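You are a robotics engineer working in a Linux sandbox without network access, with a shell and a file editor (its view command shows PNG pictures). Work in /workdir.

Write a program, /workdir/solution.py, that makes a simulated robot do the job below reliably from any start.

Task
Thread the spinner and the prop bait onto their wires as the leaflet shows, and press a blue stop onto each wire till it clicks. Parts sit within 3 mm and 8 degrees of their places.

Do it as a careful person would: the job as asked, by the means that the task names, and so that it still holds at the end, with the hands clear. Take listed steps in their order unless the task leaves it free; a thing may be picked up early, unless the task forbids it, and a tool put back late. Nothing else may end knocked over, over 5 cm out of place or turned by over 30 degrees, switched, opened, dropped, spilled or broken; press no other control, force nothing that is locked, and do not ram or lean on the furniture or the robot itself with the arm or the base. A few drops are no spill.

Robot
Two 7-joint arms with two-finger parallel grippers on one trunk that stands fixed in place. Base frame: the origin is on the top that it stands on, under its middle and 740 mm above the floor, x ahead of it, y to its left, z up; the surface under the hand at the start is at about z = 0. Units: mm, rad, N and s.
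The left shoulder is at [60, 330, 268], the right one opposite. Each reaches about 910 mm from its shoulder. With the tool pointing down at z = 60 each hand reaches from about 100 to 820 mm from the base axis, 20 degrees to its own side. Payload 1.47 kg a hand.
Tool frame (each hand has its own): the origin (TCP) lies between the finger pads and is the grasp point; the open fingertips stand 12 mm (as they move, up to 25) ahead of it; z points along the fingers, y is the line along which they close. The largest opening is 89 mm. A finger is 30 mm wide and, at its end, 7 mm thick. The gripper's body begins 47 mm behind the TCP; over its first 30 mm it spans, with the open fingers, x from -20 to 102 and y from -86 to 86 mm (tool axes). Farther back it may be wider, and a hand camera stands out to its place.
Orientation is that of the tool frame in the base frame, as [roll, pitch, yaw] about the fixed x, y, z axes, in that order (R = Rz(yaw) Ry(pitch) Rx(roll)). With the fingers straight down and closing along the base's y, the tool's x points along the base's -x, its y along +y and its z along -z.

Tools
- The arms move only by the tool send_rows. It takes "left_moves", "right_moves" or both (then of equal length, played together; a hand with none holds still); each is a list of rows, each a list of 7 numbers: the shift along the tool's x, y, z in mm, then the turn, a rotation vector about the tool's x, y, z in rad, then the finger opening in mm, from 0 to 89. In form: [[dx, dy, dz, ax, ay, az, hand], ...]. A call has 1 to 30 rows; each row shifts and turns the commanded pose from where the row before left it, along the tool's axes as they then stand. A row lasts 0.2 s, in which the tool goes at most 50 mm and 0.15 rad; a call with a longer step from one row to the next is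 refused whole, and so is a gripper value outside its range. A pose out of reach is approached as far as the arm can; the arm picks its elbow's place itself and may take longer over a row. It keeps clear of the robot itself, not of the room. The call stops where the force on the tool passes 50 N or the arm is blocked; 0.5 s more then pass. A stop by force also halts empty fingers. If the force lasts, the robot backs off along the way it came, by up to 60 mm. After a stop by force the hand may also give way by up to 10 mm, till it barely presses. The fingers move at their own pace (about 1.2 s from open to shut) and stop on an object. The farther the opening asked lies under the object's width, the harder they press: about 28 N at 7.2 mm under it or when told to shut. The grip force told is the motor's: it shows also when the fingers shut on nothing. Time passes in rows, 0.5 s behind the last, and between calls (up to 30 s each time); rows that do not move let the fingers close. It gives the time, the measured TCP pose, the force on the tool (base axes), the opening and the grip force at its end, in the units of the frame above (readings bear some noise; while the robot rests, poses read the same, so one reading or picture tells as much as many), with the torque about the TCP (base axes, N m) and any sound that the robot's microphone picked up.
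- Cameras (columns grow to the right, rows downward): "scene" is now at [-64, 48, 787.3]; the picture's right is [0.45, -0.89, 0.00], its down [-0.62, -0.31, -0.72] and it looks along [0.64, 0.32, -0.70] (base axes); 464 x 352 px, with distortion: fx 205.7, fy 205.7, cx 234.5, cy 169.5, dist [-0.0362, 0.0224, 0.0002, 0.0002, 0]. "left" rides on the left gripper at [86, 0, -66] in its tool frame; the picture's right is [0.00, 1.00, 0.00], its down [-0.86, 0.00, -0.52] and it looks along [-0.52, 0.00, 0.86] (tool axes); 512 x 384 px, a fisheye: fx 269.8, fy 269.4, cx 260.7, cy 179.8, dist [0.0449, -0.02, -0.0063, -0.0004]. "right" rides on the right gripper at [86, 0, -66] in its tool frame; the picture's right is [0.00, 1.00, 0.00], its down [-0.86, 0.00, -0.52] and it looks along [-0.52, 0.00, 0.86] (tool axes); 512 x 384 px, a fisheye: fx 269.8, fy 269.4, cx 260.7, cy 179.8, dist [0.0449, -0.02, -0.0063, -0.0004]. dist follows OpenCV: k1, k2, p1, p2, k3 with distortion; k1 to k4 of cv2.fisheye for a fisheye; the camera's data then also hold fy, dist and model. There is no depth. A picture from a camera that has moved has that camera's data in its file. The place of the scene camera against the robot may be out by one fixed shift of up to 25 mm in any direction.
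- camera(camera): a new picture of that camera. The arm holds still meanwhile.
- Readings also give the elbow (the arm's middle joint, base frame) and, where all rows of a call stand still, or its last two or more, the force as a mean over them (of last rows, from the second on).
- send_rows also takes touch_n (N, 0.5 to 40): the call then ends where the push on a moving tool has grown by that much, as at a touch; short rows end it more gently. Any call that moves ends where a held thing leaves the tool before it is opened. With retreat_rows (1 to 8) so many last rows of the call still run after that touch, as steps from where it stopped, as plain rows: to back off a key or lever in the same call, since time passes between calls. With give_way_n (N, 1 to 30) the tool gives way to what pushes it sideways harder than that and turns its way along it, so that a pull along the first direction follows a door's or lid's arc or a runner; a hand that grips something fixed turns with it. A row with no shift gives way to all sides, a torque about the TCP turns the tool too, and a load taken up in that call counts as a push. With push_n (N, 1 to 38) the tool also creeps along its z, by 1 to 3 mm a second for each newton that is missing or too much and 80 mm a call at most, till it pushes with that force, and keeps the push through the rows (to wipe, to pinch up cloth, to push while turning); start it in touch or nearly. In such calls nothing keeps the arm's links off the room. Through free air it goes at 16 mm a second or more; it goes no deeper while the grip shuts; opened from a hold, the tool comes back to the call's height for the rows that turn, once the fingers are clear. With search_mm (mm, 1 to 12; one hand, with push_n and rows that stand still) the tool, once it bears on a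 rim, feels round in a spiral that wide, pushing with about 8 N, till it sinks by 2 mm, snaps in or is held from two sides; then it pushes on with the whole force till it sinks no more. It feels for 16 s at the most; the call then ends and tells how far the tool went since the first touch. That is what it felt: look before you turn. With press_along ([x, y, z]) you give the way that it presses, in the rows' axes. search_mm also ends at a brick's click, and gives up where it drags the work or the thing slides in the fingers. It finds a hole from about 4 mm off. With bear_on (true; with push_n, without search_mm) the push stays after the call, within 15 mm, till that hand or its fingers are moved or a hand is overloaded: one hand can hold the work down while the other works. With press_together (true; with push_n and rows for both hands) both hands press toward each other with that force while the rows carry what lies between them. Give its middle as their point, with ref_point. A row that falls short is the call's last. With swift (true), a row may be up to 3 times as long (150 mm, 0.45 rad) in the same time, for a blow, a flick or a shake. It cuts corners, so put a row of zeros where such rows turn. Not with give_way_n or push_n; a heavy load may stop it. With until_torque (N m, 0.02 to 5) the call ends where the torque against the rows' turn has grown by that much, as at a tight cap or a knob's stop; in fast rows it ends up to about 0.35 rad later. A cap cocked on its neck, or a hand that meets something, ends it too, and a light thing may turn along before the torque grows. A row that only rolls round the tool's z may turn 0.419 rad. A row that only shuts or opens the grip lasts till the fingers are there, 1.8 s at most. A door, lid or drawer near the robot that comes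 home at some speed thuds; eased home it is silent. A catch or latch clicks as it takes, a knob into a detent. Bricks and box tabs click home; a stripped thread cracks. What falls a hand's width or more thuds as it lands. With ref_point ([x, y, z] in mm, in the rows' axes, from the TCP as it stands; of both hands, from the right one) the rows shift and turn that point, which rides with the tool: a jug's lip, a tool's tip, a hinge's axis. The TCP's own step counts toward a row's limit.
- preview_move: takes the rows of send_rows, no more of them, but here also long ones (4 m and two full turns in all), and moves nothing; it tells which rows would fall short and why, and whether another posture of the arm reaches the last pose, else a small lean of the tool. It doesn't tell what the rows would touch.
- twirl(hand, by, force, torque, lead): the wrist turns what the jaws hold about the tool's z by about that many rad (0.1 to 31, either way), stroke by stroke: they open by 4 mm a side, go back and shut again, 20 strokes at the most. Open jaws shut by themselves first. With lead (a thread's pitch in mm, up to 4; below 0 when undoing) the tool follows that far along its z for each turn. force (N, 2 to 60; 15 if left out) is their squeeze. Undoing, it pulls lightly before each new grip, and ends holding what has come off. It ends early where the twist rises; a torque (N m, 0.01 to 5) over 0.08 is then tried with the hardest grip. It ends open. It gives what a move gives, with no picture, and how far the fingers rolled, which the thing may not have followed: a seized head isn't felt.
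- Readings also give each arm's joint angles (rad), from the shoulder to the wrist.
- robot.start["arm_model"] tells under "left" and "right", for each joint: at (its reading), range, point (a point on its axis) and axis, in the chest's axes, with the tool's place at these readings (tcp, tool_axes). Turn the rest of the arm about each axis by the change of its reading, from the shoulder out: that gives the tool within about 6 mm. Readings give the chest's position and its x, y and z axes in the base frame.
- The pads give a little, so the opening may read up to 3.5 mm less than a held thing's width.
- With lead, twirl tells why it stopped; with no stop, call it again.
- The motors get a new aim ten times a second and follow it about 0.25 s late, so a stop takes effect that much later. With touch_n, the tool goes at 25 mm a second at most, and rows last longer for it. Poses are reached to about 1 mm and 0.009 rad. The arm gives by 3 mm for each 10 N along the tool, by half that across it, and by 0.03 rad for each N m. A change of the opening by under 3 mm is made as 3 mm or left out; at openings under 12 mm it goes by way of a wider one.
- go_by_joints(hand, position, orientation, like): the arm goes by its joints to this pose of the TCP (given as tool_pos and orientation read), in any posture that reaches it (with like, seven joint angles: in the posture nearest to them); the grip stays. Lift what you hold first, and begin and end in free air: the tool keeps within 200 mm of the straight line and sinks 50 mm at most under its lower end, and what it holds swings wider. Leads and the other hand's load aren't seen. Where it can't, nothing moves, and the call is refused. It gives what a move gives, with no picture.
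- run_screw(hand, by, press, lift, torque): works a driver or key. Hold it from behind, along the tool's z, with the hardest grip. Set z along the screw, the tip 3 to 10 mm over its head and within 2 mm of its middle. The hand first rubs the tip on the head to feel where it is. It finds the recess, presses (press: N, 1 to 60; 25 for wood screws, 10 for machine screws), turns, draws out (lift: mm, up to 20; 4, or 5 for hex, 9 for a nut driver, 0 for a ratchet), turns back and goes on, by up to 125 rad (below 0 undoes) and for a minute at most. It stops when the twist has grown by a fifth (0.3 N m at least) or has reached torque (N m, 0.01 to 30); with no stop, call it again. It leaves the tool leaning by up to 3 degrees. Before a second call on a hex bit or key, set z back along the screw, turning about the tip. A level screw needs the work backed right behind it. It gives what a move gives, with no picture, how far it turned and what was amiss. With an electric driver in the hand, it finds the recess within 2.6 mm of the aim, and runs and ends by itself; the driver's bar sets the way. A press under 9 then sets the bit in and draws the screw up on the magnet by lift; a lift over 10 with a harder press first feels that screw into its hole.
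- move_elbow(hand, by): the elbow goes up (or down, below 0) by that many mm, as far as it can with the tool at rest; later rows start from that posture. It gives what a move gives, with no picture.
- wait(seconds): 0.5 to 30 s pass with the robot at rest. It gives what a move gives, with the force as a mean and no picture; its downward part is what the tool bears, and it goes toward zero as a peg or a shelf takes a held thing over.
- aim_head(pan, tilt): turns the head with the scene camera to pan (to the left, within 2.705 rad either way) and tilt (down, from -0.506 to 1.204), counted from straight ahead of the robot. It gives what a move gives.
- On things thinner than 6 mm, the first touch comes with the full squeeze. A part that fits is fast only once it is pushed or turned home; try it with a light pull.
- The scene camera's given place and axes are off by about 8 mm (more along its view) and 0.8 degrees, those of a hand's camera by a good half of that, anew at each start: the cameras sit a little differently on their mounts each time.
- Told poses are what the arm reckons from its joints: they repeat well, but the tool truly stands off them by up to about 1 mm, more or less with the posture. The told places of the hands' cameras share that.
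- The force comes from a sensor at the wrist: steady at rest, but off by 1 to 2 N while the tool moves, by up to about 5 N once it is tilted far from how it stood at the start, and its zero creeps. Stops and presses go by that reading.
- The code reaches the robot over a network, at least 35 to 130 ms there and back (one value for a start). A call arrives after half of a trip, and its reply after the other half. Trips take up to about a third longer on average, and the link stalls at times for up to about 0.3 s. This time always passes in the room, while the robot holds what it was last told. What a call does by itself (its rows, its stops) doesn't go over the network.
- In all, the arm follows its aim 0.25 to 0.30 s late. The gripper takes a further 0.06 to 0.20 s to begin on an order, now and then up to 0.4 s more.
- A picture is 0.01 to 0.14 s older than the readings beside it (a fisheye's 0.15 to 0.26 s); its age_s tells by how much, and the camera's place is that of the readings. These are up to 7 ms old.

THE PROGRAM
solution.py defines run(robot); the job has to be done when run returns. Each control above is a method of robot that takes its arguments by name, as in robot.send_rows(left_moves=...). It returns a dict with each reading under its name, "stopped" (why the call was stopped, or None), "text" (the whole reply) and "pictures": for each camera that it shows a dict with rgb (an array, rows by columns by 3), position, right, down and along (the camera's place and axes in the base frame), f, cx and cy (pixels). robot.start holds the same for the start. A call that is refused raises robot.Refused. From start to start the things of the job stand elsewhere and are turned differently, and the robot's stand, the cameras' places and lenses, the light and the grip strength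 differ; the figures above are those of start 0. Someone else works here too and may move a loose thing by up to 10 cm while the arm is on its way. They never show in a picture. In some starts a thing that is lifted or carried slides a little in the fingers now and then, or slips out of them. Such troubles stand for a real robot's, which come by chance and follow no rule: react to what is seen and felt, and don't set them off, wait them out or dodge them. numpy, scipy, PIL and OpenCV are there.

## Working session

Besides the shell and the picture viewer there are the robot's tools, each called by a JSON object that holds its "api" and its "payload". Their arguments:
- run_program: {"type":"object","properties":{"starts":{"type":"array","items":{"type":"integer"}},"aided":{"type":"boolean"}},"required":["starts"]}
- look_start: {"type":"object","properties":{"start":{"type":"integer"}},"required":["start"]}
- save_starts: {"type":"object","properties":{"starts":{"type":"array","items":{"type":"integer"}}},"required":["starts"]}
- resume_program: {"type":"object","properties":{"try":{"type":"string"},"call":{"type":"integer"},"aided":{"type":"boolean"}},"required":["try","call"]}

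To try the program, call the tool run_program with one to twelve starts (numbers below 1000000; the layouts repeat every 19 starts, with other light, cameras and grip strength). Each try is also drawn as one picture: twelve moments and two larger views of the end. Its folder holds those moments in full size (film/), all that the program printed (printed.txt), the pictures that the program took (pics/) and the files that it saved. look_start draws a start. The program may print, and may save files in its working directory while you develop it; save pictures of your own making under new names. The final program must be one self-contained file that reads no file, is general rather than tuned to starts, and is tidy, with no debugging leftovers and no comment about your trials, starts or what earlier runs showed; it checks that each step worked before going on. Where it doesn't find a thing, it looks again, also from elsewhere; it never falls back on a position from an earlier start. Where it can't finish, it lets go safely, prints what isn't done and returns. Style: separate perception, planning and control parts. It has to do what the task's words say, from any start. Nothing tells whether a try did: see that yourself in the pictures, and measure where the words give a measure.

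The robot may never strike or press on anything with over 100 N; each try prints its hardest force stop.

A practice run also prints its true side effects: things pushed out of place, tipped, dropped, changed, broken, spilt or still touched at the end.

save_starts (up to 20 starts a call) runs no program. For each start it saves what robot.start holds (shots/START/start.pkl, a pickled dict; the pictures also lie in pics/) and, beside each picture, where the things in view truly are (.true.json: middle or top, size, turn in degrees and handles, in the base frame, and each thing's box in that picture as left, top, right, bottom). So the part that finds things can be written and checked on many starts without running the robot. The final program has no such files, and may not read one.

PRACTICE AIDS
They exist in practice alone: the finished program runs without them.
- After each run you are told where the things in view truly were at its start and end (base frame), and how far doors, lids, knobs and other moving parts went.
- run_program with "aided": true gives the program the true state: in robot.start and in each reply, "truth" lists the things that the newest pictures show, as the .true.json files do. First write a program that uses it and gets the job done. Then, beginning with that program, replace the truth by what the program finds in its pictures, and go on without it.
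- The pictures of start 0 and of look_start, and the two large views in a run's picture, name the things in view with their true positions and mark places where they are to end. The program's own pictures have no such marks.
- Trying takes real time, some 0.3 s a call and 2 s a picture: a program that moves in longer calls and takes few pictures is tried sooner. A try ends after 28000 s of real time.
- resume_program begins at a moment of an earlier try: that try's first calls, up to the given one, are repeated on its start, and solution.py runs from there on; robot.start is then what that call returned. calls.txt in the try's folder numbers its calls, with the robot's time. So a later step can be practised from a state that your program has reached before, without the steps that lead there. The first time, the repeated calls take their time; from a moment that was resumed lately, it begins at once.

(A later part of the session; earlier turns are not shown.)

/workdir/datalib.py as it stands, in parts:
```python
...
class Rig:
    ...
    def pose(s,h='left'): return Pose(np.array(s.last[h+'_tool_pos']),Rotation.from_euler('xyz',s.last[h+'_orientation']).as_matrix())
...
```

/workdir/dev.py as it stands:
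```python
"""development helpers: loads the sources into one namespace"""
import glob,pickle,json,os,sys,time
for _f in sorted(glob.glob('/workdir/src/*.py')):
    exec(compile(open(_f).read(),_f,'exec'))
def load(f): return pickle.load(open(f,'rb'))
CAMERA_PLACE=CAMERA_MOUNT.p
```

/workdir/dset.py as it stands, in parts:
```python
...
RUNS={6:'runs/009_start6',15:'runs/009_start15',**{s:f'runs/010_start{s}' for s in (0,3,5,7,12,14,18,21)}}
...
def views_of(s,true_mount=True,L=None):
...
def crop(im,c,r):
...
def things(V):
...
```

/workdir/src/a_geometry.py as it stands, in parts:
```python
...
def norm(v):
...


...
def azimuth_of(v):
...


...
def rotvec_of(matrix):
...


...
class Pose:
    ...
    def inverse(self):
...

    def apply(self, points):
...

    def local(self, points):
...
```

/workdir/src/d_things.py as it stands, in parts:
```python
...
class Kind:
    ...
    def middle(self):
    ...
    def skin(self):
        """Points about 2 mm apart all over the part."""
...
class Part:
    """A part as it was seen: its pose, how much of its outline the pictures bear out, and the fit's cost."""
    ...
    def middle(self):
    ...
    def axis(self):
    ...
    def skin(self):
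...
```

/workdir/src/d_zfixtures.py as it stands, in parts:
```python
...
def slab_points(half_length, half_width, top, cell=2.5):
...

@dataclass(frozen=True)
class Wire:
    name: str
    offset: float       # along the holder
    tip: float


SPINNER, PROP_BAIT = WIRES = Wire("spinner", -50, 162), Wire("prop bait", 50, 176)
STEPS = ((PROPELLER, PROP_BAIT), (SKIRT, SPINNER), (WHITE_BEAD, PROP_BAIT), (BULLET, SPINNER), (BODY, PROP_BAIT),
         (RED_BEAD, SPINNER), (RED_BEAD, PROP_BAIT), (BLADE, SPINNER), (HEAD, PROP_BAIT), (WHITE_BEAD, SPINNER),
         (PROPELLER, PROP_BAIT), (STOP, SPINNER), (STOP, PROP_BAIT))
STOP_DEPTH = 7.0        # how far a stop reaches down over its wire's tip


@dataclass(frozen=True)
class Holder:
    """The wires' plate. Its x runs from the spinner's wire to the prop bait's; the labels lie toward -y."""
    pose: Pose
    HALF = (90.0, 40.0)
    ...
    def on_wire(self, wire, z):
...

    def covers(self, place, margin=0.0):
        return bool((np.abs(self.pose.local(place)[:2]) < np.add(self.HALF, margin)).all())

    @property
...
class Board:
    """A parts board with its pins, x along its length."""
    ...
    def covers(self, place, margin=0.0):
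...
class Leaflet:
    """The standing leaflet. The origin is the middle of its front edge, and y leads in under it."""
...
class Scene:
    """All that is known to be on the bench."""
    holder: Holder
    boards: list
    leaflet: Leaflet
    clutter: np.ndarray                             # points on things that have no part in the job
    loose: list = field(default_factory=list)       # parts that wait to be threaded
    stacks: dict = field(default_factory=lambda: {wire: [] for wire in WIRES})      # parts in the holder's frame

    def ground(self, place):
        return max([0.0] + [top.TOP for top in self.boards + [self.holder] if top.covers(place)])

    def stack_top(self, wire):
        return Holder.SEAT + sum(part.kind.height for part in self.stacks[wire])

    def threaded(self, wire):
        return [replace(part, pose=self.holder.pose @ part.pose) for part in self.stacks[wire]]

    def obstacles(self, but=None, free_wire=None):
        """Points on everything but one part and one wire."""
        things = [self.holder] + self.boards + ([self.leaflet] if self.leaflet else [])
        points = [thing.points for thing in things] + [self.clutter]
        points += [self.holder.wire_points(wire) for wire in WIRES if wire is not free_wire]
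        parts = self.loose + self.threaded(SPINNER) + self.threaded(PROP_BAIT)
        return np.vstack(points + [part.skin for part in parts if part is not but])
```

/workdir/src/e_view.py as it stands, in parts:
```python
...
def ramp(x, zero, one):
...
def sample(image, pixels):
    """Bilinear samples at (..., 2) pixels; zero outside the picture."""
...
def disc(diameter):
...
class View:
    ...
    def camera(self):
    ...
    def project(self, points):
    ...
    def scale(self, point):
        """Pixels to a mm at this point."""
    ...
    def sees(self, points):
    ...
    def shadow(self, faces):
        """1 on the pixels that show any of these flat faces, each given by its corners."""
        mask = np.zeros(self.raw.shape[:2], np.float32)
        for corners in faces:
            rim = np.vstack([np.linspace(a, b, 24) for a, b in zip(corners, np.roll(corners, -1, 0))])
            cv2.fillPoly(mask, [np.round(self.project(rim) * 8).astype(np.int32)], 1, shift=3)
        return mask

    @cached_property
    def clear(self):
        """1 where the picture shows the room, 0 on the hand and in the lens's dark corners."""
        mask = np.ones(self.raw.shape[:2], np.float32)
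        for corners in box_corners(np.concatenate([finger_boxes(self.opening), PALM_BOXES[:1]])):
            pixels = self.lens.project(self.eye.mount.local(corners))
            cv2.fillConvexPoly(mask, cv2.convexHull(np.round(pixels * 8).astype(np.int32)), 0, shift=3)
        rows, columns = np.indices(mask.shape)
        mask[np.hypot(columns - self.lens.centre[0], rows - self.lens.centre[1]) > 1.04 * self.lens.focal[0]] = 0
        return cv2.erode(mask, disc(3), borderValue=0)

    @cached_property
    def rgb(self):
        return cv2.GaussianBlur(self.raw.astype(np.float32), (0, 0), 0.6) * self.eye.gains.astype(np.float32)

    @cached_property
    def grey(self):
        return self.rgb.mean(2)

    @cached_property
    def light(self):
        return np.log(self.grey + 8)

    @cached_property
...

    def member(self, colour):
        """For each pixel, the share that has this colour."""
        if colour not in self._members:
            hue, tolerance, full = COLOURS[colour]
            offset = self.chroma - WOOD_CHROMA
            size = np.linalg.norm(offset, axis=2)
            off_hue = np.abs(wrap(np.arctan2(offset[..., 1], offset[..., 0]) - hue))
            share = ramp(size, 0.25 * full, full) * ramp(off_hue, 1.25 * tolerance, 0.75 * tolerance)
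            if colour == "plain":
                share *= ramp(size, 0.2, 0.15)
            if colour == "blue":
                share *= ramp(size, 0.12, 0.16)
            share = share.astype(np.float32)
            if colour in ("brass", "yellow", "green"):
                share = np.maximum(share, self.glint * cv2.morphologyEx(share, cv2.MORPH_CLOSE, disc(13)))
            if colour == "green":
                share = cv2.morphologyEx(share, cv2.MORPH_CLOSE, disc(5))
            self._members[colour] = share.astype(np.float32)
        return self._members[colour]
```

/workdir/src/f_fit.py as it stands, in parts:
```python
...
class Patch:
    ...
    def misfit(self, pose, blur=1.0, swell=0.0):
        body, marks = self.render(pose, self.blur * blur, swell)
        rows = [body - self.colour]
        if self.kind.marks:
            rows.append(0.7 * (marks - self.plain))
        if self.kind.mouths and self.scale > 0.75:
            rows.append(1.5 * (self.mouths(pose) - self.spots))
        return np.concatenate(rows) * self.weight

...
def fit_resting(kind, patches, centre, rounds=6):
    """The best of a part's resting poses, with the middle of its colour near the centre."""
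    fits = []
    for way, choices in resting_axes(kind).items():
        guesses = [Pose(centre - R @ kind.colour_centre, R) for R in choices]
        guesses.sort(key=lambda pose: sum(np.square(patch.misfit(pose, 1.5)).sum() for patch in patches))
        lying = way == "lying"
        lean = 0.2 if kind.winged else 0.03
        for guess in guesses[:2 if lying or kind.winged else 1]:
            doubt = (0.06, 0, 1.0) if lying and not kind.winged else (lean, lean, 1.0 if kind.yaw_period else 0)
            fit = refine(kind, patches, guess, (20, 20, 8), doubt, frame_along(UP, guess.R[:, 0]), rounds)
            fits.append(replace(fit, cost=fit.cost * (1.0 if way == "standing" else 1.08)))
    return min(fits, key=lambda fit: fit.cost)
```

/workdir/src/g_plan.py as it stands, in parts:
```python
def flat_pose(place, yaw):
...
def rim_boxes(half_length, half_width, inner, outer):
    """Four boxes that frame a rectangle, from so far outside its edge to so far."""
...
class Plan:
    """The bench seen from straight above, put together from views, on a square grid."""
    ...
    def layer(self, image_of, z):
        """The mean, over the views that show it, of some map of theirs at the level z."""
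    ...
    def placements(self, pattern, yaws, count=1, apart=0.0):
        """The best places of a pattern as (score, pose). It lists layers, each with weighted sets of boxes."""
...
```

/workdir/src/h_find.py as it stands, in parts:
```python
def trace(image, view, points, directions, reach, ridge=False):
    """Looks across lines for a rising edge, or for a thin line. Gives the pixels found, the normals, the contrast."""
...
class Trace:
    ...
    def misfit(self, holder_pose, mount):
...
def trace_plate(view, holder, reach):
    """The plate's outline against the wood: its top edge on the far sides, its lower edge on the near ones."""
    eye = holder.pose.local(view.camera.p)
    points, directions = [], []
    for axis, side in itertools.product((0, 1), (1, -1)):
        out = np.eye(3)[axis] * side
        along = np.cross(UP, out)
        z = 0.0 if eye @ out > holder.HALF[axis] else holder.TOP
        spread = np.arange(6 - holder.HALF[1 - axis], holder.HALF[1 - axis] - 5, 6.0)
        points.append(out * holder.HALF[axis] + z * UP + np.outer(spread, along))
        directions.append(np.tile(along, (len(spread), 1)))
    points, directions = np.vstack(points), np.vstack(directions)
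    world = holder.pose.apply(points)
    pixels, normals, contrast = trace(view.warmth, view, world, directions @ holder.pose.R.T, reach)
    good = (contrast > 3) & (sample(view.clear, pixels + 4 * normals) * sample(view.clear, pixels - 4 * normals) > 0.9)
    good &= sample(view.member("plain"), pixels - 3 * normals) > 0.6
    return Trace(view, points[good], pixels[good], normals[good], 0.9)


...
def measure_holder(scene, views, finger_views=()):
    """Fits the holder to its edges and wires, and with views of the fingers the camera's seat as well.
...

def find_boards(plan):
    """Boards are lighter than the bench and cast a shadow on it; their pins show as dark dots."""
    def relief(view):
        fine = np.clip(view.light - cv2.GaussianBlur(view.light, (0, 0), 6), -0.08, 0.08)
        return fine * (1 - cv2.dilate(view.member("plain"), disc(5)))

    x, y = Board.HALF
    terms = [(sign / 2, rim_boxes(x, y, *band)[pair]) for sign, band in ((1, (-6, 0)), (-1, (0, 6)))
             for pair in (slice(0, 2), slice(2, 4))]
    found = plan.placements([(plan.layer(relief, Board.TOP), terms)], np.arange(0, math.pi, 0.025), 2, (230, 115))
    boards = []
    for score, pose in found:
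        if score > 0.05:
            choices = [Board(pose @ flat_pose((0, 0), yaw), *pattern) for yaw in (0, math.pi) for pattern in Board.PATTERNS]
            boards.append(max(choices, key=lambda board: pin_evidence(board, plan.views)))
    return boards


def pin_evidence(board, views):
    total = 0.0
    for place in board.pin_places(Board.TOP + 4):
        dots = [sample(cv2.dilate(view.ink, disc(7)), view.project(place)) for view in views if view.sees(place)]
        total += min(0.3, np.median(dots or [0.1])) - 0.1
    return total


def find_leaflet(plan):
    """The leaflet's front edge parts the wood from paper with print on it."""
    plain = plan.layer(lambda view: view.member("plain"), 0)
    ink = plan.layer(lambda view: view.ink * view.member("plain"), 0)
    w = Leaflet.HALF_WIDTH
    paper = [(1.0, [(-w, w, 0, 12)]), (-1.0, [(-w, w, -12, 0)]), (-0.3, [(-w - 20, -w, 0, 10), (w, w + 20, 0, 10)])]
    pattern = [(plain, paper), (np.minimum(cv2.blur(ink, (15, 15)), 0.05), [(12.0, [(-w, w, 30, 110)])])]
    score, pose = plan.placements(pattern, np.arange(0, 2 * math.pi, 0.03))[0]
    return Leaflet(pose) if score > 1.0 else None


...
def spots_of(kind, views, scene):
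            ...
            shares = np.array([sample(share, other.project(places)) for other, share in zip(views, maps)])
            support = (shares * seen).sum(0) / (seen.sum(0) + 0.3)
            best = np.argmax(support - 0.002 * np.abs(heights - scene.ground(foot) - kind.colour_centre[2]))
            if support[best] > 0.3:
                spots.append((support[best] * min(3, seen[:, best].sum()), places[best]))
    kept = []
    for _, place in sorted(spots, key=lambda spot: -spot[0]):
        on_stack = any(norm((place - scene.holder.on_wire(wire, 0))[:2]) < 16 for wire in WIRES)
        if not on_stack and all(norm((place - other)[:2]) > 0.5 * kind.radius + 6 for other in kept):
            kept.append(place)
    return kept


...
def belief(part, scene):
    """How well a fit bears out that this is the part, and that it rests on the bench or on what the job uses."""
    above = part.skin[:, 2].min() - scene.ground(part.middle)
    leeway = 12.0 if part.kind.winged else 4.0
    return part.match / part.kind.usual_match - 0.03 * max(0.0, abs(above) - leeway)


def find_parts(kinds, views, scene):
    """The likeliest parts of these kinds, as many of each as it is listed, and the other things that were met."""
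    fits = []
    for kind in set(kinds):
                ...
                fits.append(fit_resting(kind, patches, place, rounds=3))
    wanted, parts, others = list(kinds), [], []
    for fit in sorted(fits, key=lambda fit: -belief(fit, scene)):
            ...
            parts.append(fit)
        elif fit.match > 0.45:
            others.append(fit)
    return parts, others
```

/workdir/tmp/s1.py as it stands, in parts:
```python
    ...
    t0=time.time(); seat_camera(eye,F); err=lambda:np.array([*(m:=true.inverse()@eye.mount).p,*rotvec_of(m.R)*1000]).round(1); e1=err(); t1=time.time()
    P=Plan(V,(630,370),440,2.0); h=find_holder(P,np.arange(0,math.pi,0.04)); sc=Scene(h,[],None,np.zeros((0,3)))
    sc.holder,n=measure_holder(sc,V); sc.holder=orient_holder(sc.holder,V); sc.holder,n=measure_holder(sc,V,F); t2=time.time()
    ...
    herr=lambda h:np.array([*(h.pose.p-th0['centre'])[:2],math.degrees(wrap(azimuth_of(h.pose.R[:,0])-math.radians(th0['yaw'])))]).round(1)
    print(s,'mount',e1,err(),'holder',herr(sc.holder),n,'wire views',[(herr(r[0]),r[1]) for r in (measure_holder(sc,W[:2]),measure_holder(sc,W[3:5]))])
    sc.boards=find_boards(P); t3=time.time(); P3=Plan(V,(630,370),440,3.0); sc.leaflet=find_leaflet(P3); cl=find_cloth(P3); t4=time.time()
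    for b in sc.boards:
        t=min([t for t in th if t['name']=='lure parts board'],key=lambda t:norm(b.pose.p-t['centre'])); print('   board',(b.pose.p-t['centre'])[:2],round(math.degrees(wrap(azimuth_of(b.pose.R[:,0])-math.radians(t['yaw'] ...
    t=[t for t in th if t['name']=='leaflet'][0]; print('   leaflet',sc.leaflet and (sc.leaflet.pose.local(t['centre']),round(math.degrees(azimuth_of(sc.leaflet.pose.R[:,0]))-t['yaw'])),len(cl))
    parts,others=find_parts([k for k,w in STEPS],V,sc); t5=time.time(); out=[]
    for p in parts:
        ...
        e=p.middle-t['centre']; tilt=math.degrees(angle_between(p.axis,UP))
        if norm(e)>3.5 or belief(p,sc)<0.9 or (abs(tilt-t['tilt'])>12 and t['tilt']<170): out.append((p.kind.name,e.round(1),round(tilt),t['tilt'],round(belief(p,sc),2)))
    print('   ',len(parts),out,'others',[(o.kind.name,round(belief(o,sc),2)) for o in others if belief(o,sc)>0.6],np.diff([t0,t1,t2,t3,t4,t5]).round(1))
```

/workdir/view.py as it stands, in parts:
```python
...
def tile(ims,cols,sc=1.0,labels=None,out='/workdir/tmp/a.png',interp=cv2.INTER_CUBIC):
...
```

View /workdir/tmp/a.png

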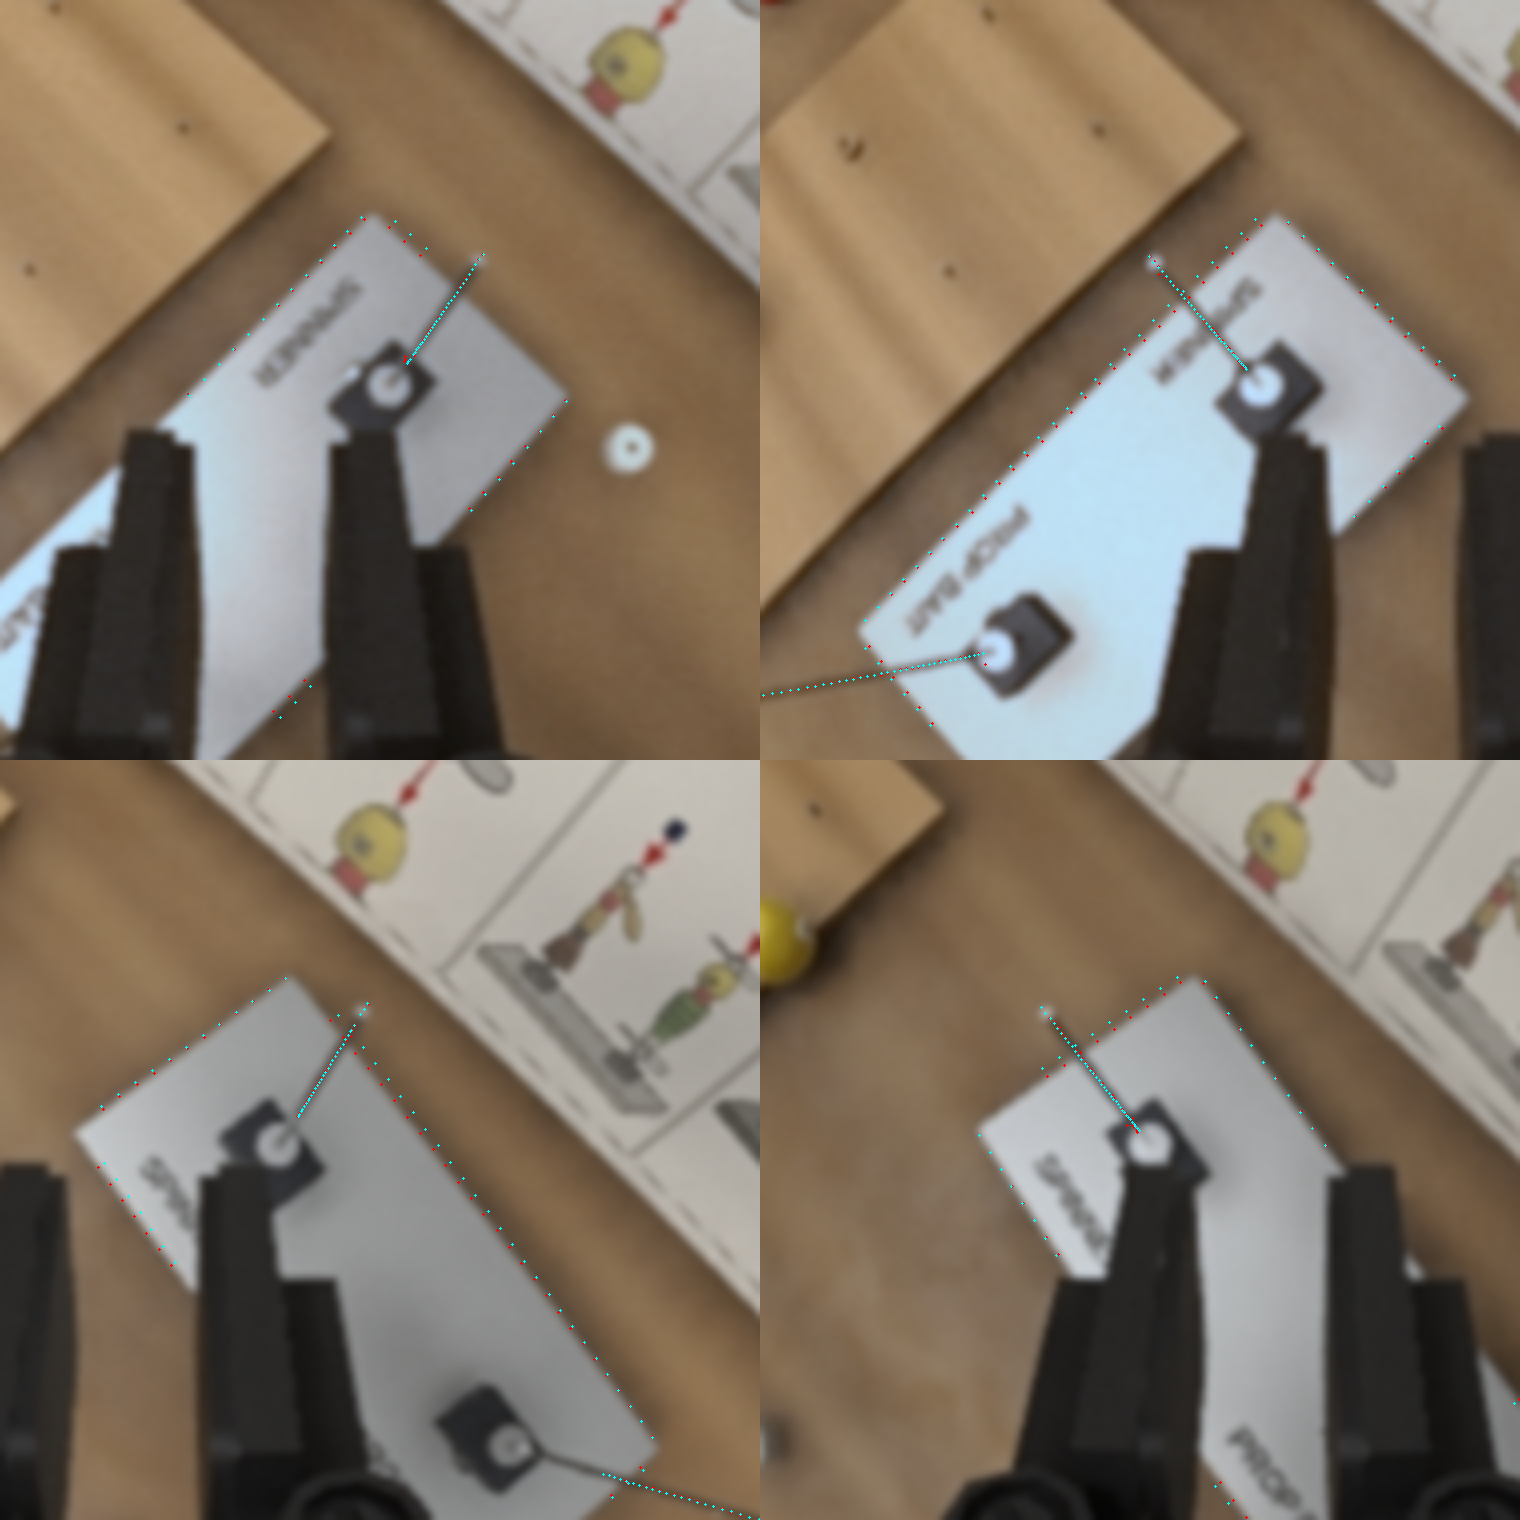

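```bash
cd /workdir && cat > tmp/s3.py <<'EOF'
exec(open('/workdir/dset.py').read())
rows=[]
for s in RUNS:
    A=views_of(s); th=things(A[:11]); V=[v for v in A if v.tag[0]=='survey']; F=A[:3]; W=[v for v in A if v.tag[0]=='wire']
    t=[t for t in th if t['name']=='wire holder'][0]; sc=Scene(Holder(flat_pose(t['centre'],math.radians(t['yaw']))),[],None,None)
    sc.holder,n=measure_holder(sc,V,F); h=sc.holder
    for v in V+W:
        tr=trace_plate(v,h,3)
        if not len(tr.points): continue
        r=tr.misfit(h.pose,v.eye.mount)*tr.doubt; eye=h.pose.local(v.camera.p)
        for p,x,n,px in zip(tr.points,r,tr.normals,tr.pixels):
            ax=0 if abs(abs(p[0])-90)<.01 else 1; ang=math.degrees(math.atan2(eye[ax]*np.sign(p[ax])-abs(p[ax]),eye[2]))
            gi,go=sample(v.grey,px-3*n),sample(v.grey,px+3*n)
            rows.append((ax,ang,x,v.scale(h.pose.apply(p)),math.log(gi/go),v.tag[0]=='wire'))
R=np.array(rows)
for ax in (0,1):
    for a,b in ((-60,-30),(-30,-15),(-15,0),(0,10),(10,20),(20,35),(35,60)):
        m=(R[:,0]==ax)&(R[:,1]>a)&(R[:,1]<=b)
        if m.sum()>5: print(ax,a,b,m.sum(),np.median(R[m,2]).round(2),(1.48*np.median(np.abs(R[m,2]-np.median(R[m,2])))).round(2),'slope vs contrast',np.polyfit(R[m,4],R[m,2],1).round(2))
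EOF
python tmp/s3.py
```

```text
0 -60 -30 415 0.43 0.34 slope vs contrast [0.5  0.32]
0 -30 -15 746 0.16 0.64 slope vs contrast [-0.59  0.56]
0 -15 0 529 0.08 0.54 slope vs contrast [-0.11  0.08]
0 0 10 316 0.32 0.92 slope vs contrast [ 0.76 -0.06]
0 10 20 103 1.93 0.53 slope vs contrast [-0.43  2.28]
0 20 35 34 3.04 0.38 slope vs contrast [-2.06  4.37]
1 -60 -30 627 0.42 0.37 slope vs contrast [0.1  0.42]
1 -30 -15 958 0.36 0.62 slope vs contrast [ 1.15 -0.15]
1 -15 0 2315 0.13 0.7 slope vs contrast [ 0.3 -0.1]
1 0 10 814 0.17 0.69 slope vs contrast [-0.35  0.45]
1 10 20 171 2.12 0.43 slope vs contrast [0.96 1.41]
1 20 35 192 2.99 0.35 slope vs contrast [1.2  2.09]
```

```bash
cd /workdir && python - <<'EOF'
s=open('src/h_find.py').read()
s=s.replace('''    """The plate's outline against the wood: its top edge on the far sides, its lower edge on the near ones."""
    eye = holder.pose.local(view.camera.p)
''','''    """The edges of the plate's top, where its grey gives way to the wood that its sides mirror."""
''')
s=s.replace('''        z = 0.0 if eye @ out > holder.HALF[axis] else holder.TOP
''','')
s=s.replace("out * holder.HALF[axis] + z * UP +","out * holder.HALF[axis] + holder.TOP * UP +")
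s=s.replace("trace(view.warmth, view, world,","trace(EDGE(view), view, world,")
open('src/h_find.py','w').write(s)
EOF
cat > tmp/s3.py <<'EOF'
exec(open('/workdir/dset.py').read())
D={s:views_of(s) for s in RUNS}
for name,EDGE in (('warm',lambda v:v.warmth),('w-.5g',lambda v:v.warmth-.5*v.grey),('w-g',lambda v:v.warmth-v.grey),('-g',lambda v:-v.grey),('ratio',lambda v:100*v.warmth/(v.grey+5))):
  rows=[];E=[];WR=[]
  for s in RUNS:
    A=D[s]; m0=A[0].eye.mount; th=things(A[:11]); V=[v for v in A if v.tag[0]=='survey']; F=A[:3]; W=[v for v in A if v.tag[0]=='wire']
    t=[t for t in th if t['name']=='wire holder'][0]; sc=Scene(Holder(flat_pose(t['centre'],math.radians(t['yaw']))),[],None,None)
    sc.holder,n=measure_holder(sc,V,F); h=sc.holder
    m=m0.inverse()@A[0].eye.mount; E.append([*m.p,*rotvec_of(m.R)*1000])
    for i,w in ((0,SPINNER),(3,PROP_BAIT)):
        a=measure_holder(sc,W[i:i+2])[0]; sc.stacks={k:[Part(BODY,None)]*4 for k in WIRES}; b=measure_holder(sc,W[i:i+2])[0]; sc.stacks={k:[] for k in WIRES}
        WR.append([*(a.on_wire(w,0)-b.on_wire(w,0))[:2],*(a.on_wire(w,0)-h.on_wire(w,0))[:2]])
    for v in V+W:
        tr=trace_plate(v,h,3)
        if not len(tr.points): continue
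        r=tr.misfit(h.pose,v.eye.mount)*tr.doubt; eye=h.pose.local(v.camera.p)
        for p,x,n,px in zip(tr.points,r,tr.normals,tr.pixels):
            ax=0 if abs(abs(p[0])-90)<.01 else 1; ang=math.degrees(math.atan2(eye[ax]*np.sign(p[ax])-abs(p[ax]),eye[2]))
            rows.append((ax,ang,x))
    A[0].eye.mount=m0
  R=np.array(rows); print(name,len(R),[(np.median(R[m,2]).round(2).item(),(1.48*np.median(np.abs(R[m,2]-np.median(R[m,2])))).round(2).item()) for a,b in ((-60,-30),(-30,-15),(-15,0),(0,15),(15,60)) for m in [(R[:,1]>a)&(R[:,1]<=b)]])
  print('   mount',np.mean(E,0).round(1),np.std(E,0).round(1),'wire-plate, wire-survey',np.mean(WR,0).round(2),np.std(WR,0).round(2))
EOF
python tmp/s3.py
```

```text
warm 7797 [(0.32, 0.32), (0.23, 0.63), (0.1, 0.7), (-0.38, 0.64), (-0.65, 0.53)]
   mount [ 0.1  0.3 -0.1  1.4 -0.5 -0. ] [0.3 0.4 0.3 2.6 1.9 1.6] wire-plate, wire-survey [ 0.8  -0.38  0.81 -0.43] [0.8  0.49 0.69 0.59]
w-.5g 7789 [(0.47, 0.38), (0.47, 0.61), (0.41, 0.7), (0.17, 0.43), (-0.4, 0.42)]
   mount [ 0.1  0.3 -0.1  2.  -0.3 -0.2] [0.3 0.4 0.3 2.8 1.8 1.6] wire-plate, wire-survey [ 0.87 -0.39  0.75 -0.43] [0.8  0.41 0.71 0.59]
w-g 7787 [(0.5, 0.4), (0.52, 0.61), (0.45, 0.71), (0.22, 0.42), (-0.37, 0.41)]
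   mount [ 0.1  0.3 -0.2  2.1 -0.3 -0.2] [0.3 0.4 0.3 2.9 1.8 1.6] wire-plate, wire-survey [ 0.91 -0.39  0.75 -0.43] [0.82 0.41 0.72 0.59]
-g 7778 [(0.56, 0.41), (0.6, 0.59), (0.52, 0.72), (0.28, 0.42), (-0.33, 0.39)]
   mount [ 0.1  0.3 -0.2  2.3 -0.2 -0.2] [0.3 0.4 0.3 2.9 1.8 1.7] wire-plate, wire-survey [ 0.96 -0.39  0.73 -0.43] [0.83 0.41 0.72 0.59]
ratio 7832 [(0.1, 0.33), (-0.02, 0.6), (-0.24, 0.67), (-0.63, 0.48), (-1.13, 0.47)]
   mount [ 0.2  0.2 -0.1  1.  -0.7  0.1] [0.3 0.4 0.3 2.8 1.9 1.7] wire-plate, wire-survey [ 0.65 -0.43  0.87 -0.41] [0.79 0.51 0.69 0.59]
```

```bash
cd /workdir && sed -i 's/trace(EDGE(view), view, world,/trace(view.warmth, view, world,/' src/h_find.py && cat > tmp/s4.py <<'EOF'
exec(open('/workdir/dset.py').read())
def relief(view):
    fine = np.clip(view.light - cv2.GaussianBlur(view.light, (0, 0), 6), -0.08, 0.08)
    return fine * (1 - cv2.dilate(view.member("plain"), disc(5)))
for s in (3,6,12,18):
    V=[v for v in views_of(s) if v.tag[0]=='survey']; P=Plan(V,(880,650),200,1.5); lay=P.layer(relief,12); out=[]
    for x in range(105,130,3):
        for y in range(45,66,3):
            terms = [(sign / 2, rim_boxes(x, y, *band)[pair]) for sign, band in ((1, (-6, 0)), (-1, (0, 6))) for pair in (slice(0, 2), slice(2, 4))]
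            sc,p=P.placements([(lay,terms)],np.radians(np.arange(125,146,1.5)))[0]; out.append((round(sc,3),x,y,p.p,round(math.degrees(azimuth_of(p.R[:,0])))))
    print(sorted(out,key=lambda o:-o[0])[:2])
EOF
python tmp/s4.py
```

```text
[(0.076, 114, 51, array([873.5, 639. ,   0. ]), 136), (0.073, 117, 51, array([875., 639.,   0.]), 134)]
[(0.086, 114, 51, array([875., 639.,   0.]), 136), (0.078, 114, 54, array([875., 639.,   0.]), 136)]
[(0.089, 114, 51, array([876.5, 643.5,   0. ]), 136), (0.087, 114, 54, array([876.5, 643.5,   0. ]), 136)]
[(0.097, 114, 51, array([873.5, 642. ,   0. ]), 136), (0.089, 114, 54, array([875. , 643.5,   0. ]), 136)]
```

```bash
cd /workdir && python - <<'EOF'
s=open('src/d_zfixtures.py').read()
s=s.replace('''    def covers(self, place, margin=0.0):
        return bool((np.abs(self.pose.local(place)[:2]) < np.add(self.HALF, margin)).all())
''','''    def covers(self, places, margin=0.0):
        return (np.abs(self.pose.local(places)[..., :2]) < np.add(self.HALF, margin)).all(-1)
''')
s=s.replace('''    def ground(self, place):
        return max([0.0] + [top.TOP for top in self.boards + [self.holder] if top.covers(place)])
''','''    def ground(self, places):
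        return np.max([top.TOP * top.covers(places) for top in self.boards + [self.holder]], 0)
''')
open('src/d_zfixtures.py','w').write(s)
s=open('src/h_find.py').read()
s=s.replace('''    above = part.skin[:, 2].min() - scene.ground(part.middle)
    leeway = 12.0 if part.kind.winged else 4.0
    return part.match / part.kind.usual_match - 0.03 * max(0.0, abs(above) - leeway)
''','''    above = np.percentile(part.skin[:, 2] - scene.ground(part.skin), 1)
    leeway = 12.0 if part.kind is PROPELLER else 4.0
    return float(part.match / part.kind.usual_match - 0.04 * max(0.0, above - leeway, -above - 8))
''')
s=s.replace('''    paper = [(1.0, [(-w, w, 0, 12)]), (-1.0, [(-w, w, -12, 0)]), (-0.3, [(-w - 20, -w, 0, 10), (w, w + 20, 0, 10)])]
    pattern = [(plain, paper), (np.minimum(cv2.blur(ink, (15, 15)), 0.05), [(12.0, [(-w, w, 30, 110)])])]
    score, pose = plan.placements(pattern, np.arange(0, 2 * math.pi, 0.03))[0]
    return Leaflet(pose) if score > 1.0 else None
''','''    pattern = [(plain, [(1.0, [(-w, w, 0, 12)])]),
               (wood, [(1.0, [(-w, w, -12, 0)]), (0.3, [(-w - 20, -w, 0, 10), (w, w + 20, 0, 10)])]),
               (np.minimum(cv2.blur(ink, (15, 15)), 0.05), [(12.0, [(-w, w, 30, 110)])])]
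    score, pose = plan.placements(pattern, np.arange(0, 2 * math.pi, 0.03))[0]
    return Leaflet(pose) if score > 2.15 else None
''')
s=s.replace('''    ink = plan.layer(lambda view: view.ink * view.member("plain"), 0)
''','''    wood = plan.layer(lambda view: ramp(np.linalg.norm(view.chroma - WOOD_CHROMA, axis=2), 0.07, 0.04), 0)
    ink = plan.layer(lambda view: view.ink * view.member("plain"), 0)
''')
open('src/h_find.py','w').write(s)
s=open('src/f_fit.py').read()
s=s.replace("cost=fit.cost * (1.0 if way == \"standing\" else 1.08)","cost=fit.cost if way == \"standing\" else 1.15 * fit.cost + 3")
open('src/f_fit.py','w').write(s)
s=open('tmp/s1.py').read()
s=s.replace("[(o.kind.name,round(belief(o,sc),2)) for o in others if belief(o,sc)>0.6]","[(o.kind.name,round(belief(o,sc),2),o.middle.round(),round(o.axis[2],1).item()) for o in others if belief(o,sc)>0.6]").replace("belief(p,sc)<0.9","belief(p,sc)<0.85")
s=s.replace("print(s,'mount'","0 and print(s,'mount'").replace("print('   board'","0 and print('   board'")
open('tmp/s1.py','w').write(s)
EOF
python tmp/s1.py 6 15 0 3 5 > tmp/o1 & python tmp/s1.py 7 12 14 18 21 > tmp/o2; wait; cat tmp/o1 tmp/o2
```

```text
   leaflet (array([ -0.42 ,  95.461, 133.   ]), 0) 1424
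    13 [] others [('bullet weight', 0.77, array([917., 639.,  20.]), 1.0), ('bullet weight', 0.76, array([880., 602.,  20.]), 1.0), ('spinner blade', 0.65, array([916., 637.,  23.]), -0.8), ('spinner blade', 0.64, array([882., 605.,  14.]), -0.7), ('spinner blade', 0.6, array([958., 597.,  32.]), -0.8)] [ 1.7  1.2  1.2  2.7 24.3]
   leaflet (array([ -2.535,  97.589, 133.   ]), 0) 1450
    13 [('red bead', array([0.2, 1.8, 3.4]), 88, 0, 0.94), ('stop', array([-0.3,  1.5,  3.4]), 1, 0, 0.89), ('red bead', array([-1. ,  1.9,  1.6]), 90, 0, 0.81), ('propeller', array([-2.5, -0.2,  1.1]), 14, 0, 0.79)] others [('bullet weight', 0.76, array([916., 641.,  20.]), 1.0), ('spinner blade', 0.64, array([915., 639.,  23.]), -0.8), ('bullet weight', 0.64, array([878., 603.,  21.]), 1.0), ('spinner blade', 0.62, array([957., 600.,  30.]), 0.8)] [ 1.7  1.4  1.   2.7 24.7]
   leaflet (array([ -0.42 ,  95.461, 133.   ]), 0) 1394
    13 [('head', array([-0.6, -0.4, -3.3]), 178, 0, 0.98), ('propeller', array([-1.9, -1. , -0.8]), 8, 0, 0.84)] others [('bullet weight', 0.71, array([917., 639.,  23.]), 1.0), ('spinner blade', 0.67, array([916., 637.,  24.]), -0.8), ('bullet weight', 0.64, array([879., 601.,  23.]), 1.0)] [ 1.7  1.   1.1  3.2 17.1]
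   leaflet (array([ -0.42 ,  95.461, 133.   ]), 0) 1420
    13 [('skirt', array([-0.7, -0.3,  5. ]), 1, 0, 1.16), ('propeller', array([-0.7, -0.9, -9.7]), 5, 0, 0.93), ('spinner blade', array([ 0.3, -0.7, -1.2]), 17, 18, 0.83), ('stop', array([-0. ,  0.5,  0.5]), 0, 0, 0.81)] others [('propeller', 0.71, array([381., 285.,  25.]), 0.4), ('bullet weight', 0.7, array([917., 639.,  21.]), 1.0), ('bullet weight', 0.66, array([880., 602.,  21.]), 1.0), ('spinner blade', 0.66, array([916., 638.,  23.]), -0.8)] [ 1.7  1.2  1.1  3.5 15. ]
   leaflet (array([ -2.535,  97.589, 133.   ]), 0) 1392
    13 [] others [('bullet weight', 0.86, array([913., 638.,  19.]), -1.0), ('bullet weight', 0.69, array([876., 601.,  22.]), 1.0), ('spinner blade', 0.67, array([875., 600.,  22.]), -0.8), ('spinner blade', 0.65, array([911., 636.,  25.]), -0.8)] [ 1.6  1.1  1.2  2.5 14.1]
   leaflet (array([ -0.42 ,  95.461, 133.   ]), 0) 1412
    13 [('propeller', array([ -0.4,  -1.8, -10.3]), 3, 0, 0.94), ('stop', array([-0. ,  0.9,  2. ]), 1, 0, 0.84)] others [('white bead', 0.78, array([396., 278.,  25.]), -0.0), ('propeller', 0.68, array([395., 279.,  24.]), 0.4), ('spinner blade', 0.67, array([914., 637.,  25.]), -0.8), ('bullet weight', 0.65, array([915., 638.,  24.]), 1.0), ('bullet weight', 0.61, array([504., 309.,  12.]), 1.0), ('bullet weight', 0.6, array([878., 601.,  24.]), 1.0)] [ 1.7  1.2  1.1  2.9 16.5]
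   leaflet (array([ -2.548,  93.346, 133.   ]), 0) 1428
    13 [('spinner blade', array([ 2.5, -0.8, -4.8]), 22, 23, 0.92), ('red bead', array([ 1.3,  0.3, -3.4]), 1, 0, 0.92), ('stop', array([ 2.6, -0.5,  0.1]), 0, 0, 0.82)] others [] [ 1.9  2.1  1.3  2.8 18.7]
   leaflet (array([ -0.42 ,  95.461, 133.   ]), 0) 1380
    13 [('skirt', array([0.2, 1. , 4.5]), 1, 0, 1.13), ('white bead', array([-0.5,  0.1,  2.8]), 1, 0, 0.84)] others [('spinner blade', 0.73, array([915., 639.,  25.]), -0.8), ('bullet weight', 0.7, array([914., 639.,  23.]), -1.0), ('spinner blade', 0.68, array([879., 605.,  21.]), -0.7)] [ 1.8  1.3  1.1  2.9 15.7]
   leaflet (array([  0.999,  96.871, 133.   ]), -1) 1406
    13 [('skirt', array([1.3, 3. , 3.4]), 0, 0, 1.21), ('white bead', array([-0.2,  1.6,  3. ]), 88, 0, 0.97), ('stop', array([0.3, 1.9, 0.6]), 1, 0, 0.84), ('spinner blade', array([278.3, 136.9,   9.7]), 127, 39, 0.82), ('bullet weight', array([ 0.6,  0.5, -4.1]), 2, 0, 0.77)] others [('bullet weight', 0.72, array([638., 499.,  10.]), -0.1), ('spinner blade', 0.68, array([878., 605.,  22.]), -0.7), ('bullet weight', 0.62, array([640., 513.,  15.]), -0.1)] [ 1.8  1.   1.1  2.9 17.7]
   leaflet (array([ -0.42 ,  95.461, 133.   ]), 0) 1370
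    13 [] others [('bullet weight', 0.76, array([916., 640.,  22.]), 1.0), ('spinner blade', 0.71, array([918., 641.,  19.]), -0.2), ('bullet weight', 0.69, array([879., 602.,  22.]), 1.0)] [ 1.6  1.1  1.   2.8 11.4]
```

```bash
cd /workdir && cat > tmp/s5.py <<'EOF'
exec(open('/workdir/dset.py').read())
ims=[]
for s,name in ((18,'spinner blade'),(18,'bullet weight'),(3,'spinner blade'),(7,'bullet weight'),(12,'spinner blade')):
    A=views_of(s); t=[t for t in things(A[:11]) if t['name']==name][0]; c=np.array(t['centre']); n=0
    for v in A[3:11]+[v for v in A if v.tag[0] in('near','top') and v.tag[1]==name]:
        if v.sees(c) and n<6 and (v.tag[0]!='survey' or n<4):
            u=v.project(c); r=int(30*v.scale(c))+5; m=crop(v.member('brass'),u,r)*255
            ims.append(cv2.resize(np.hstack([crop(v.raw,u,r),np.dstack([m,m,crop(v.glint,u,r)*255])]),(256,128),interpolation=cv2.INTER_CUBIC)); n+=1
    ims+=[np.zeros((128,256,3))]*(6-n)
tile(ims,6)
EOF
python tmp/s5.py
```

```text
(no output)
```

View /workdir/tmp/a.png

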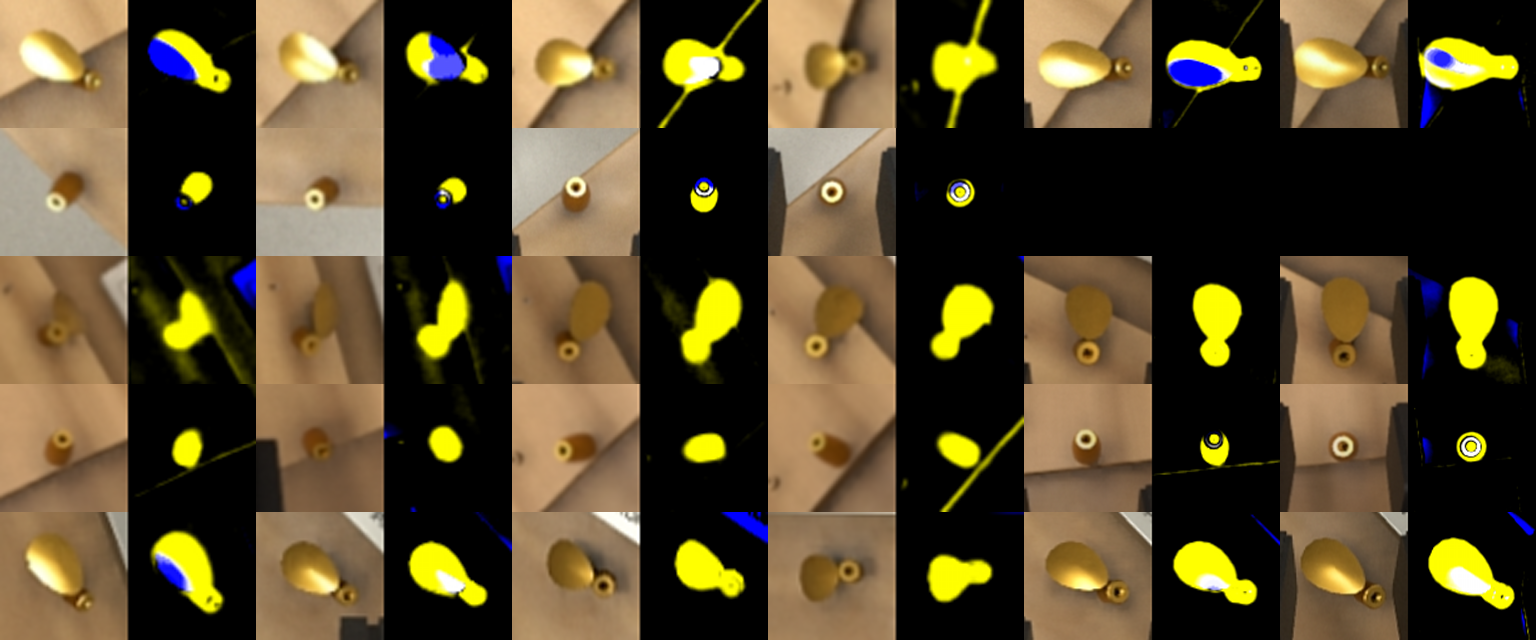

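```bash
cd /workdir && python - <<'EOF'
s=open('src/e_view.py').read()
a=s.index("    @cached_property\n    def glint"); b=s.index("    def member(")
s=s[:a]+'''    @cached_property
    def glints(self):
        """The patches that outshine their surroundings, numbered."""
        around = cv2.medianBlur(self.grey.clip(0, 255).astype(np.uint8), 61) + 8.0
        bright = (self.grey > 1.35 * around) | (self.raw[..., 1] > 225)
        return cv2.connectedComponents(bright.astype(np.uint8))[1].astype(np.float32)

    def _with_glints(self, share):
        """Adds the glints that the colour runs round."""
        rims = cv2.dilate(self.glints, disc(7)).astype(int) * (self.glints == 0)
        ringed = np.bincount(rims.ravel(), share.ravel(), int(self.glints.max()) + 1) > 0.3 * np.bincount(
            rims.ravel(), None, int(self.glints.max()) + 1)
        ringed[0] = False
        return cv2.morphologyEx(np.maximum(share, ringed[self.glints.astype(int)]), cv2.MORPH_CLOSE, disc(5))

'''+s[b:]
s=s.replace('''                share = np.maximum(share, self.glint * cv2.morphologyEx(share, cv2.MORPH_CLOSE, disc(13)))
            if colour == "green":
                share = cv2.morphologyEx(share, cv2.MORPH_CLOSE, disc(5))
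''','''                share = cv2.morphologyEx(self._with_glints(share), cv2.MORPH_OPEN, disc(5))
''')
open('src/e_view.py','w').write(s)
s=open('src/f_fit.py').read()
s=s.replace("self.scale > 0.75","self.scale > 0.95")
open('src/f_fit.py','w').write(s)
s=open('src/d_zfixtures.py').read()
s=s.replace('''@dataclass(frozen=True)
class Leaflet:''','''@dataclass(frozen=True)
class OtherBoard:
    """A board of another job, full of brass spacers that could pass for parts of this one."""
    pose: Pose
    HALF = (114.0, 51.0)

    def covers(self, places):
        return (np.abs(self.pose.local(places)[..., :2]) < self.HALF).all(-1)

    @property
    def points(self):
        x, y = self.HALF
        return self.pose.apply(np.vstack([slab_points(x, y, Board.TOP)] + [
            slab_points(x - 12, y - 14, z, 5.0) for z in (28, 45, 62)]))


@dataclass(frozen=True)
class Leaflet:''')
s=s.replace('''    leaflet: Leaflet
''','''    other_board: OtherBoard
    leaflet: Leaflet
''')
s=s.replace("things = [self.holder] + self.boards + ([self.leaflet] if self.leaflet else [])\n        points = [thing.points for thing in things] + [self.clutter]","things = [self.holder, self.leaflet, self.other_board] + self.boards\n        points = [thing.points for thing in things if thing] + [self.clutter]")
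open('src/d_zfixtures.py','w').write(s)
s=open('src/h_find.py').read()
a=s.index("def find_boards"); b=s.index("def pin_evidence")
s=s[:a]+'''def find_boards(plan):
    """Boards are lighter than the bench and cast a shadow on it. Gives the job's own, and another job's."""
    def relief(view):
        fine = np.clip(view.light - cv2.GaussianBlur(view.light, (0, 0), 6), -0.08, 0.08)
        return fine * (1 - cv2.dilate(view.member("plain"), disc(5)))

    def oblongs(half, count):
        terms = [(sign / 2, rim_boxes(*half, *band)[pair]) for sign, band in ((1, (-6, 0)), (-1, (0, 6)))
                 for pair in (slice(0, 2), slice(2, 4))]
        found = plan.placements([(layer, terms)], np.arange(0, math.pi, 0.025), count, (230, 115))
        return [pose for score, pose in found if score > 0.05]

    layer, boards = plan.layer(relief, Board.TOP), []
    for pose in oblongs(Board.HALF, 2):
        choices = [Board(pose @ flat_pose((0, 0), yaw), *pattern) for yaw in (0, math.pi) for pattern in Board.PATTERNS]
        boards.append(max(choices, key=lambda board: pin_evidence(board, plan.views)))
        layer[boards[-1].covers(np.dstack([plan.places, layer]), 10)] = 0
    return boards, next((OtherBoard(pose) for pose in oblongs(OtherBoard.HALF, 1)), None)


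'''+s[b:]
s=s.replace('''        if not on_stack and all(''','''        foreign = scene.other_board is not None and scene.other_board.covers(place)
        if not on_stack and not foreign and all(''')
s=s.replace('''as many of each as it is listed, and the other things that were met."""''','''as many of each as it is listed."""''')
s=s.replace("wanted, parts, others = list(kinds), [], []","wanted, parts = list(kinds), []")
s=s.replace('''        elif fit.match > 0.45:
            others.append(fit)
    return parts, others''','''        elif DEBUG and belief(fit, scene) > 0.6: print('other',fit.kind.name,round(belief(fit,scene),2),fit.middle.round())
    return parts''')
open('src/h_find.py','w').write(s)
s=open('tmp/s1.py').read()
s=s.replace("Scene(h,[],None,","Scene(h,[],None,None,").replace("sc.boards=find_boards(P)","sc.boards,sc.other_board=find_boards(P); print(s,sc.other_board and sc.other_board.pose.p)").replace("parts,others=find_parts","others=[];DEBUG=1;parts=find_parts")
open('tmp/s1.py','w').write(s)
EOF
echo "DEBUG=0" >> dev.py
export OMP_NUM_THREADS=1; python tmp/s1.py 6 15 0 3 5 > tmp/o1 & python tmp/s1.py 7 12 14 18 21 > tmp/o2; wait; cat tmp/o1 tmp/o2
```

```text
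6 [876. 640.   0.]
   leaflet (array([ -0.42 ,  95.461, 133.   ]), 0) 1424
    13 [('white bead', array([ 0.7, -0.8, -1.8]), 0, 93, 0.82)] others [] [ 1.7  1.1  1.9  2.7 14. ]
15 [874. 642.   0.]
   leaflet (array([ -2.535,  97.589, 133.   ]), 0) 1450
    13 [('striped body', array([0.8, 2.2, 3.9]), 3, 0, 0.95), ('red bead', array([0.2, 1.8, 3.4]), 88, 0, 0.94), ('stop', array([-0.3,  1.5,  3.4]), 1, 0, 0.89), ('red bead', array([-1. ,  2. ,  1.2]), 1, 0, 0.82)] others [] [ 1.7  1.1  1.9  2.8 12.2]
0 [876. 640.   0.]
   leaflet (array([ -0.42 ,  95.461, 133.   ]), 0) 1394
other bullet weight 0.61 [468. 357.  14.]
    13 [('head', array([-0.2, -0.2,  3.6]), 2, 0, 0.99)] others [] [1.7 1.1 1.9 2.6 9.3]
3 [874. 640.   0.]
   leaflet (array([ -0.42 ,  95.461, 133.   ]), 0) 1420
    13 [('skirt', array([-0.7, -0.3,  5. ]), 1, 0, 1.16), ('propeller', array([-0.7, -0.3, -7.8]), 5, 0, 0.94), ('stop', array([-0. ,  0.5,  0.5]), 0, 0, 0.81)] others [] [1.7 1.1 1.9 2.8 8.1]
5 [872. 640.   0.]
   leaflet (array([ -2.535,  97.589, 133.   ]), 0) 1392
other spinner blade 0.61 [469. 382.  15.]
    13 [('striped body', array([-1.6,  0.8,  3.1]), 3, 0, 1.04)] others [] [1.7 1.1 1.9 2.8 8.8]
7 [874. 640.   0.]
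   leaflet (array([ -0.42 ,  95.461, 133.   ]), 0) 1412
other white bead 0.75 [396. 278.  25.]
other propeller 0.69 [395. 278.  25.]
other bullet weight 0.64 [505. 308.  13.]
    13 [('striped body', array([0.1, 1.8, 3.4]), 2, 0, 1.0), ('propeller', array([-0.5, -1.8, -9.7]), 2, 0, 0.94), ('stop', array([-0. ,  0.9,  2. ]), 1, 0, 0.84)] others [] [1.7 1.2 1.9 2.8 9. ]
12 [878. 642.   0.]
   leaflet (array([ -2.548,  93.346, 133.   ]), 0) 1428
    13 [('spinner blade', array([ 2.4, -0.8, -4.7]), 21, 23, 0.96), ('red bead', array([ 1.5,  0.2, -3.5]), 1, 0, 0.92), ('white bead', array([2.1, 1.2, 2. ]), 0, 93, 0.87), ('stop', array([ 2.6, -0.5,  0.1]), 0, 0, 0.82)] others [] [1.6 1.5 1.9 2.7 9.9]
14 [874. 642.   0.]
   leaflet (array([ -0.42 ,  95.461, 133.   ]), 0) 1380
    13 [('skirt', array([0.2, 1. , 4.5]), 1, 0, 1.13), ('white bead', array([-0.6, -0.4,  2.4]), 1, 0, 0.84)] others [] [ 1.7  1.2  1.9  2.8 10.1]
18 [874. 644.   0.]
   leaflet (array([  0.999,  96.871, 133.   ]), -1) 1406
    13 [('skirt', array([1.3, 3. , 3.4]), 0, 0, 1.21), ('spinner blade', array([ 1. ,  3.4, -2.6]), 40, 39, 0.97), ('stop', array([0.3, 1.9, 0.6]), 1, 0, 0.84), ('bullet weight', array([ 0.6,  0.5, -4.3]), 2, 0, 0.82)] others [] [1.7 1.  1.8 2.8 9.3]
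21 [874. 640.   0.]
   leaflet (array([ -0.42 ,  95.461, 133.   ]), 0) 1370
    13 [] others [] [1.7 1.1 1.9 2.8 7. ]
```

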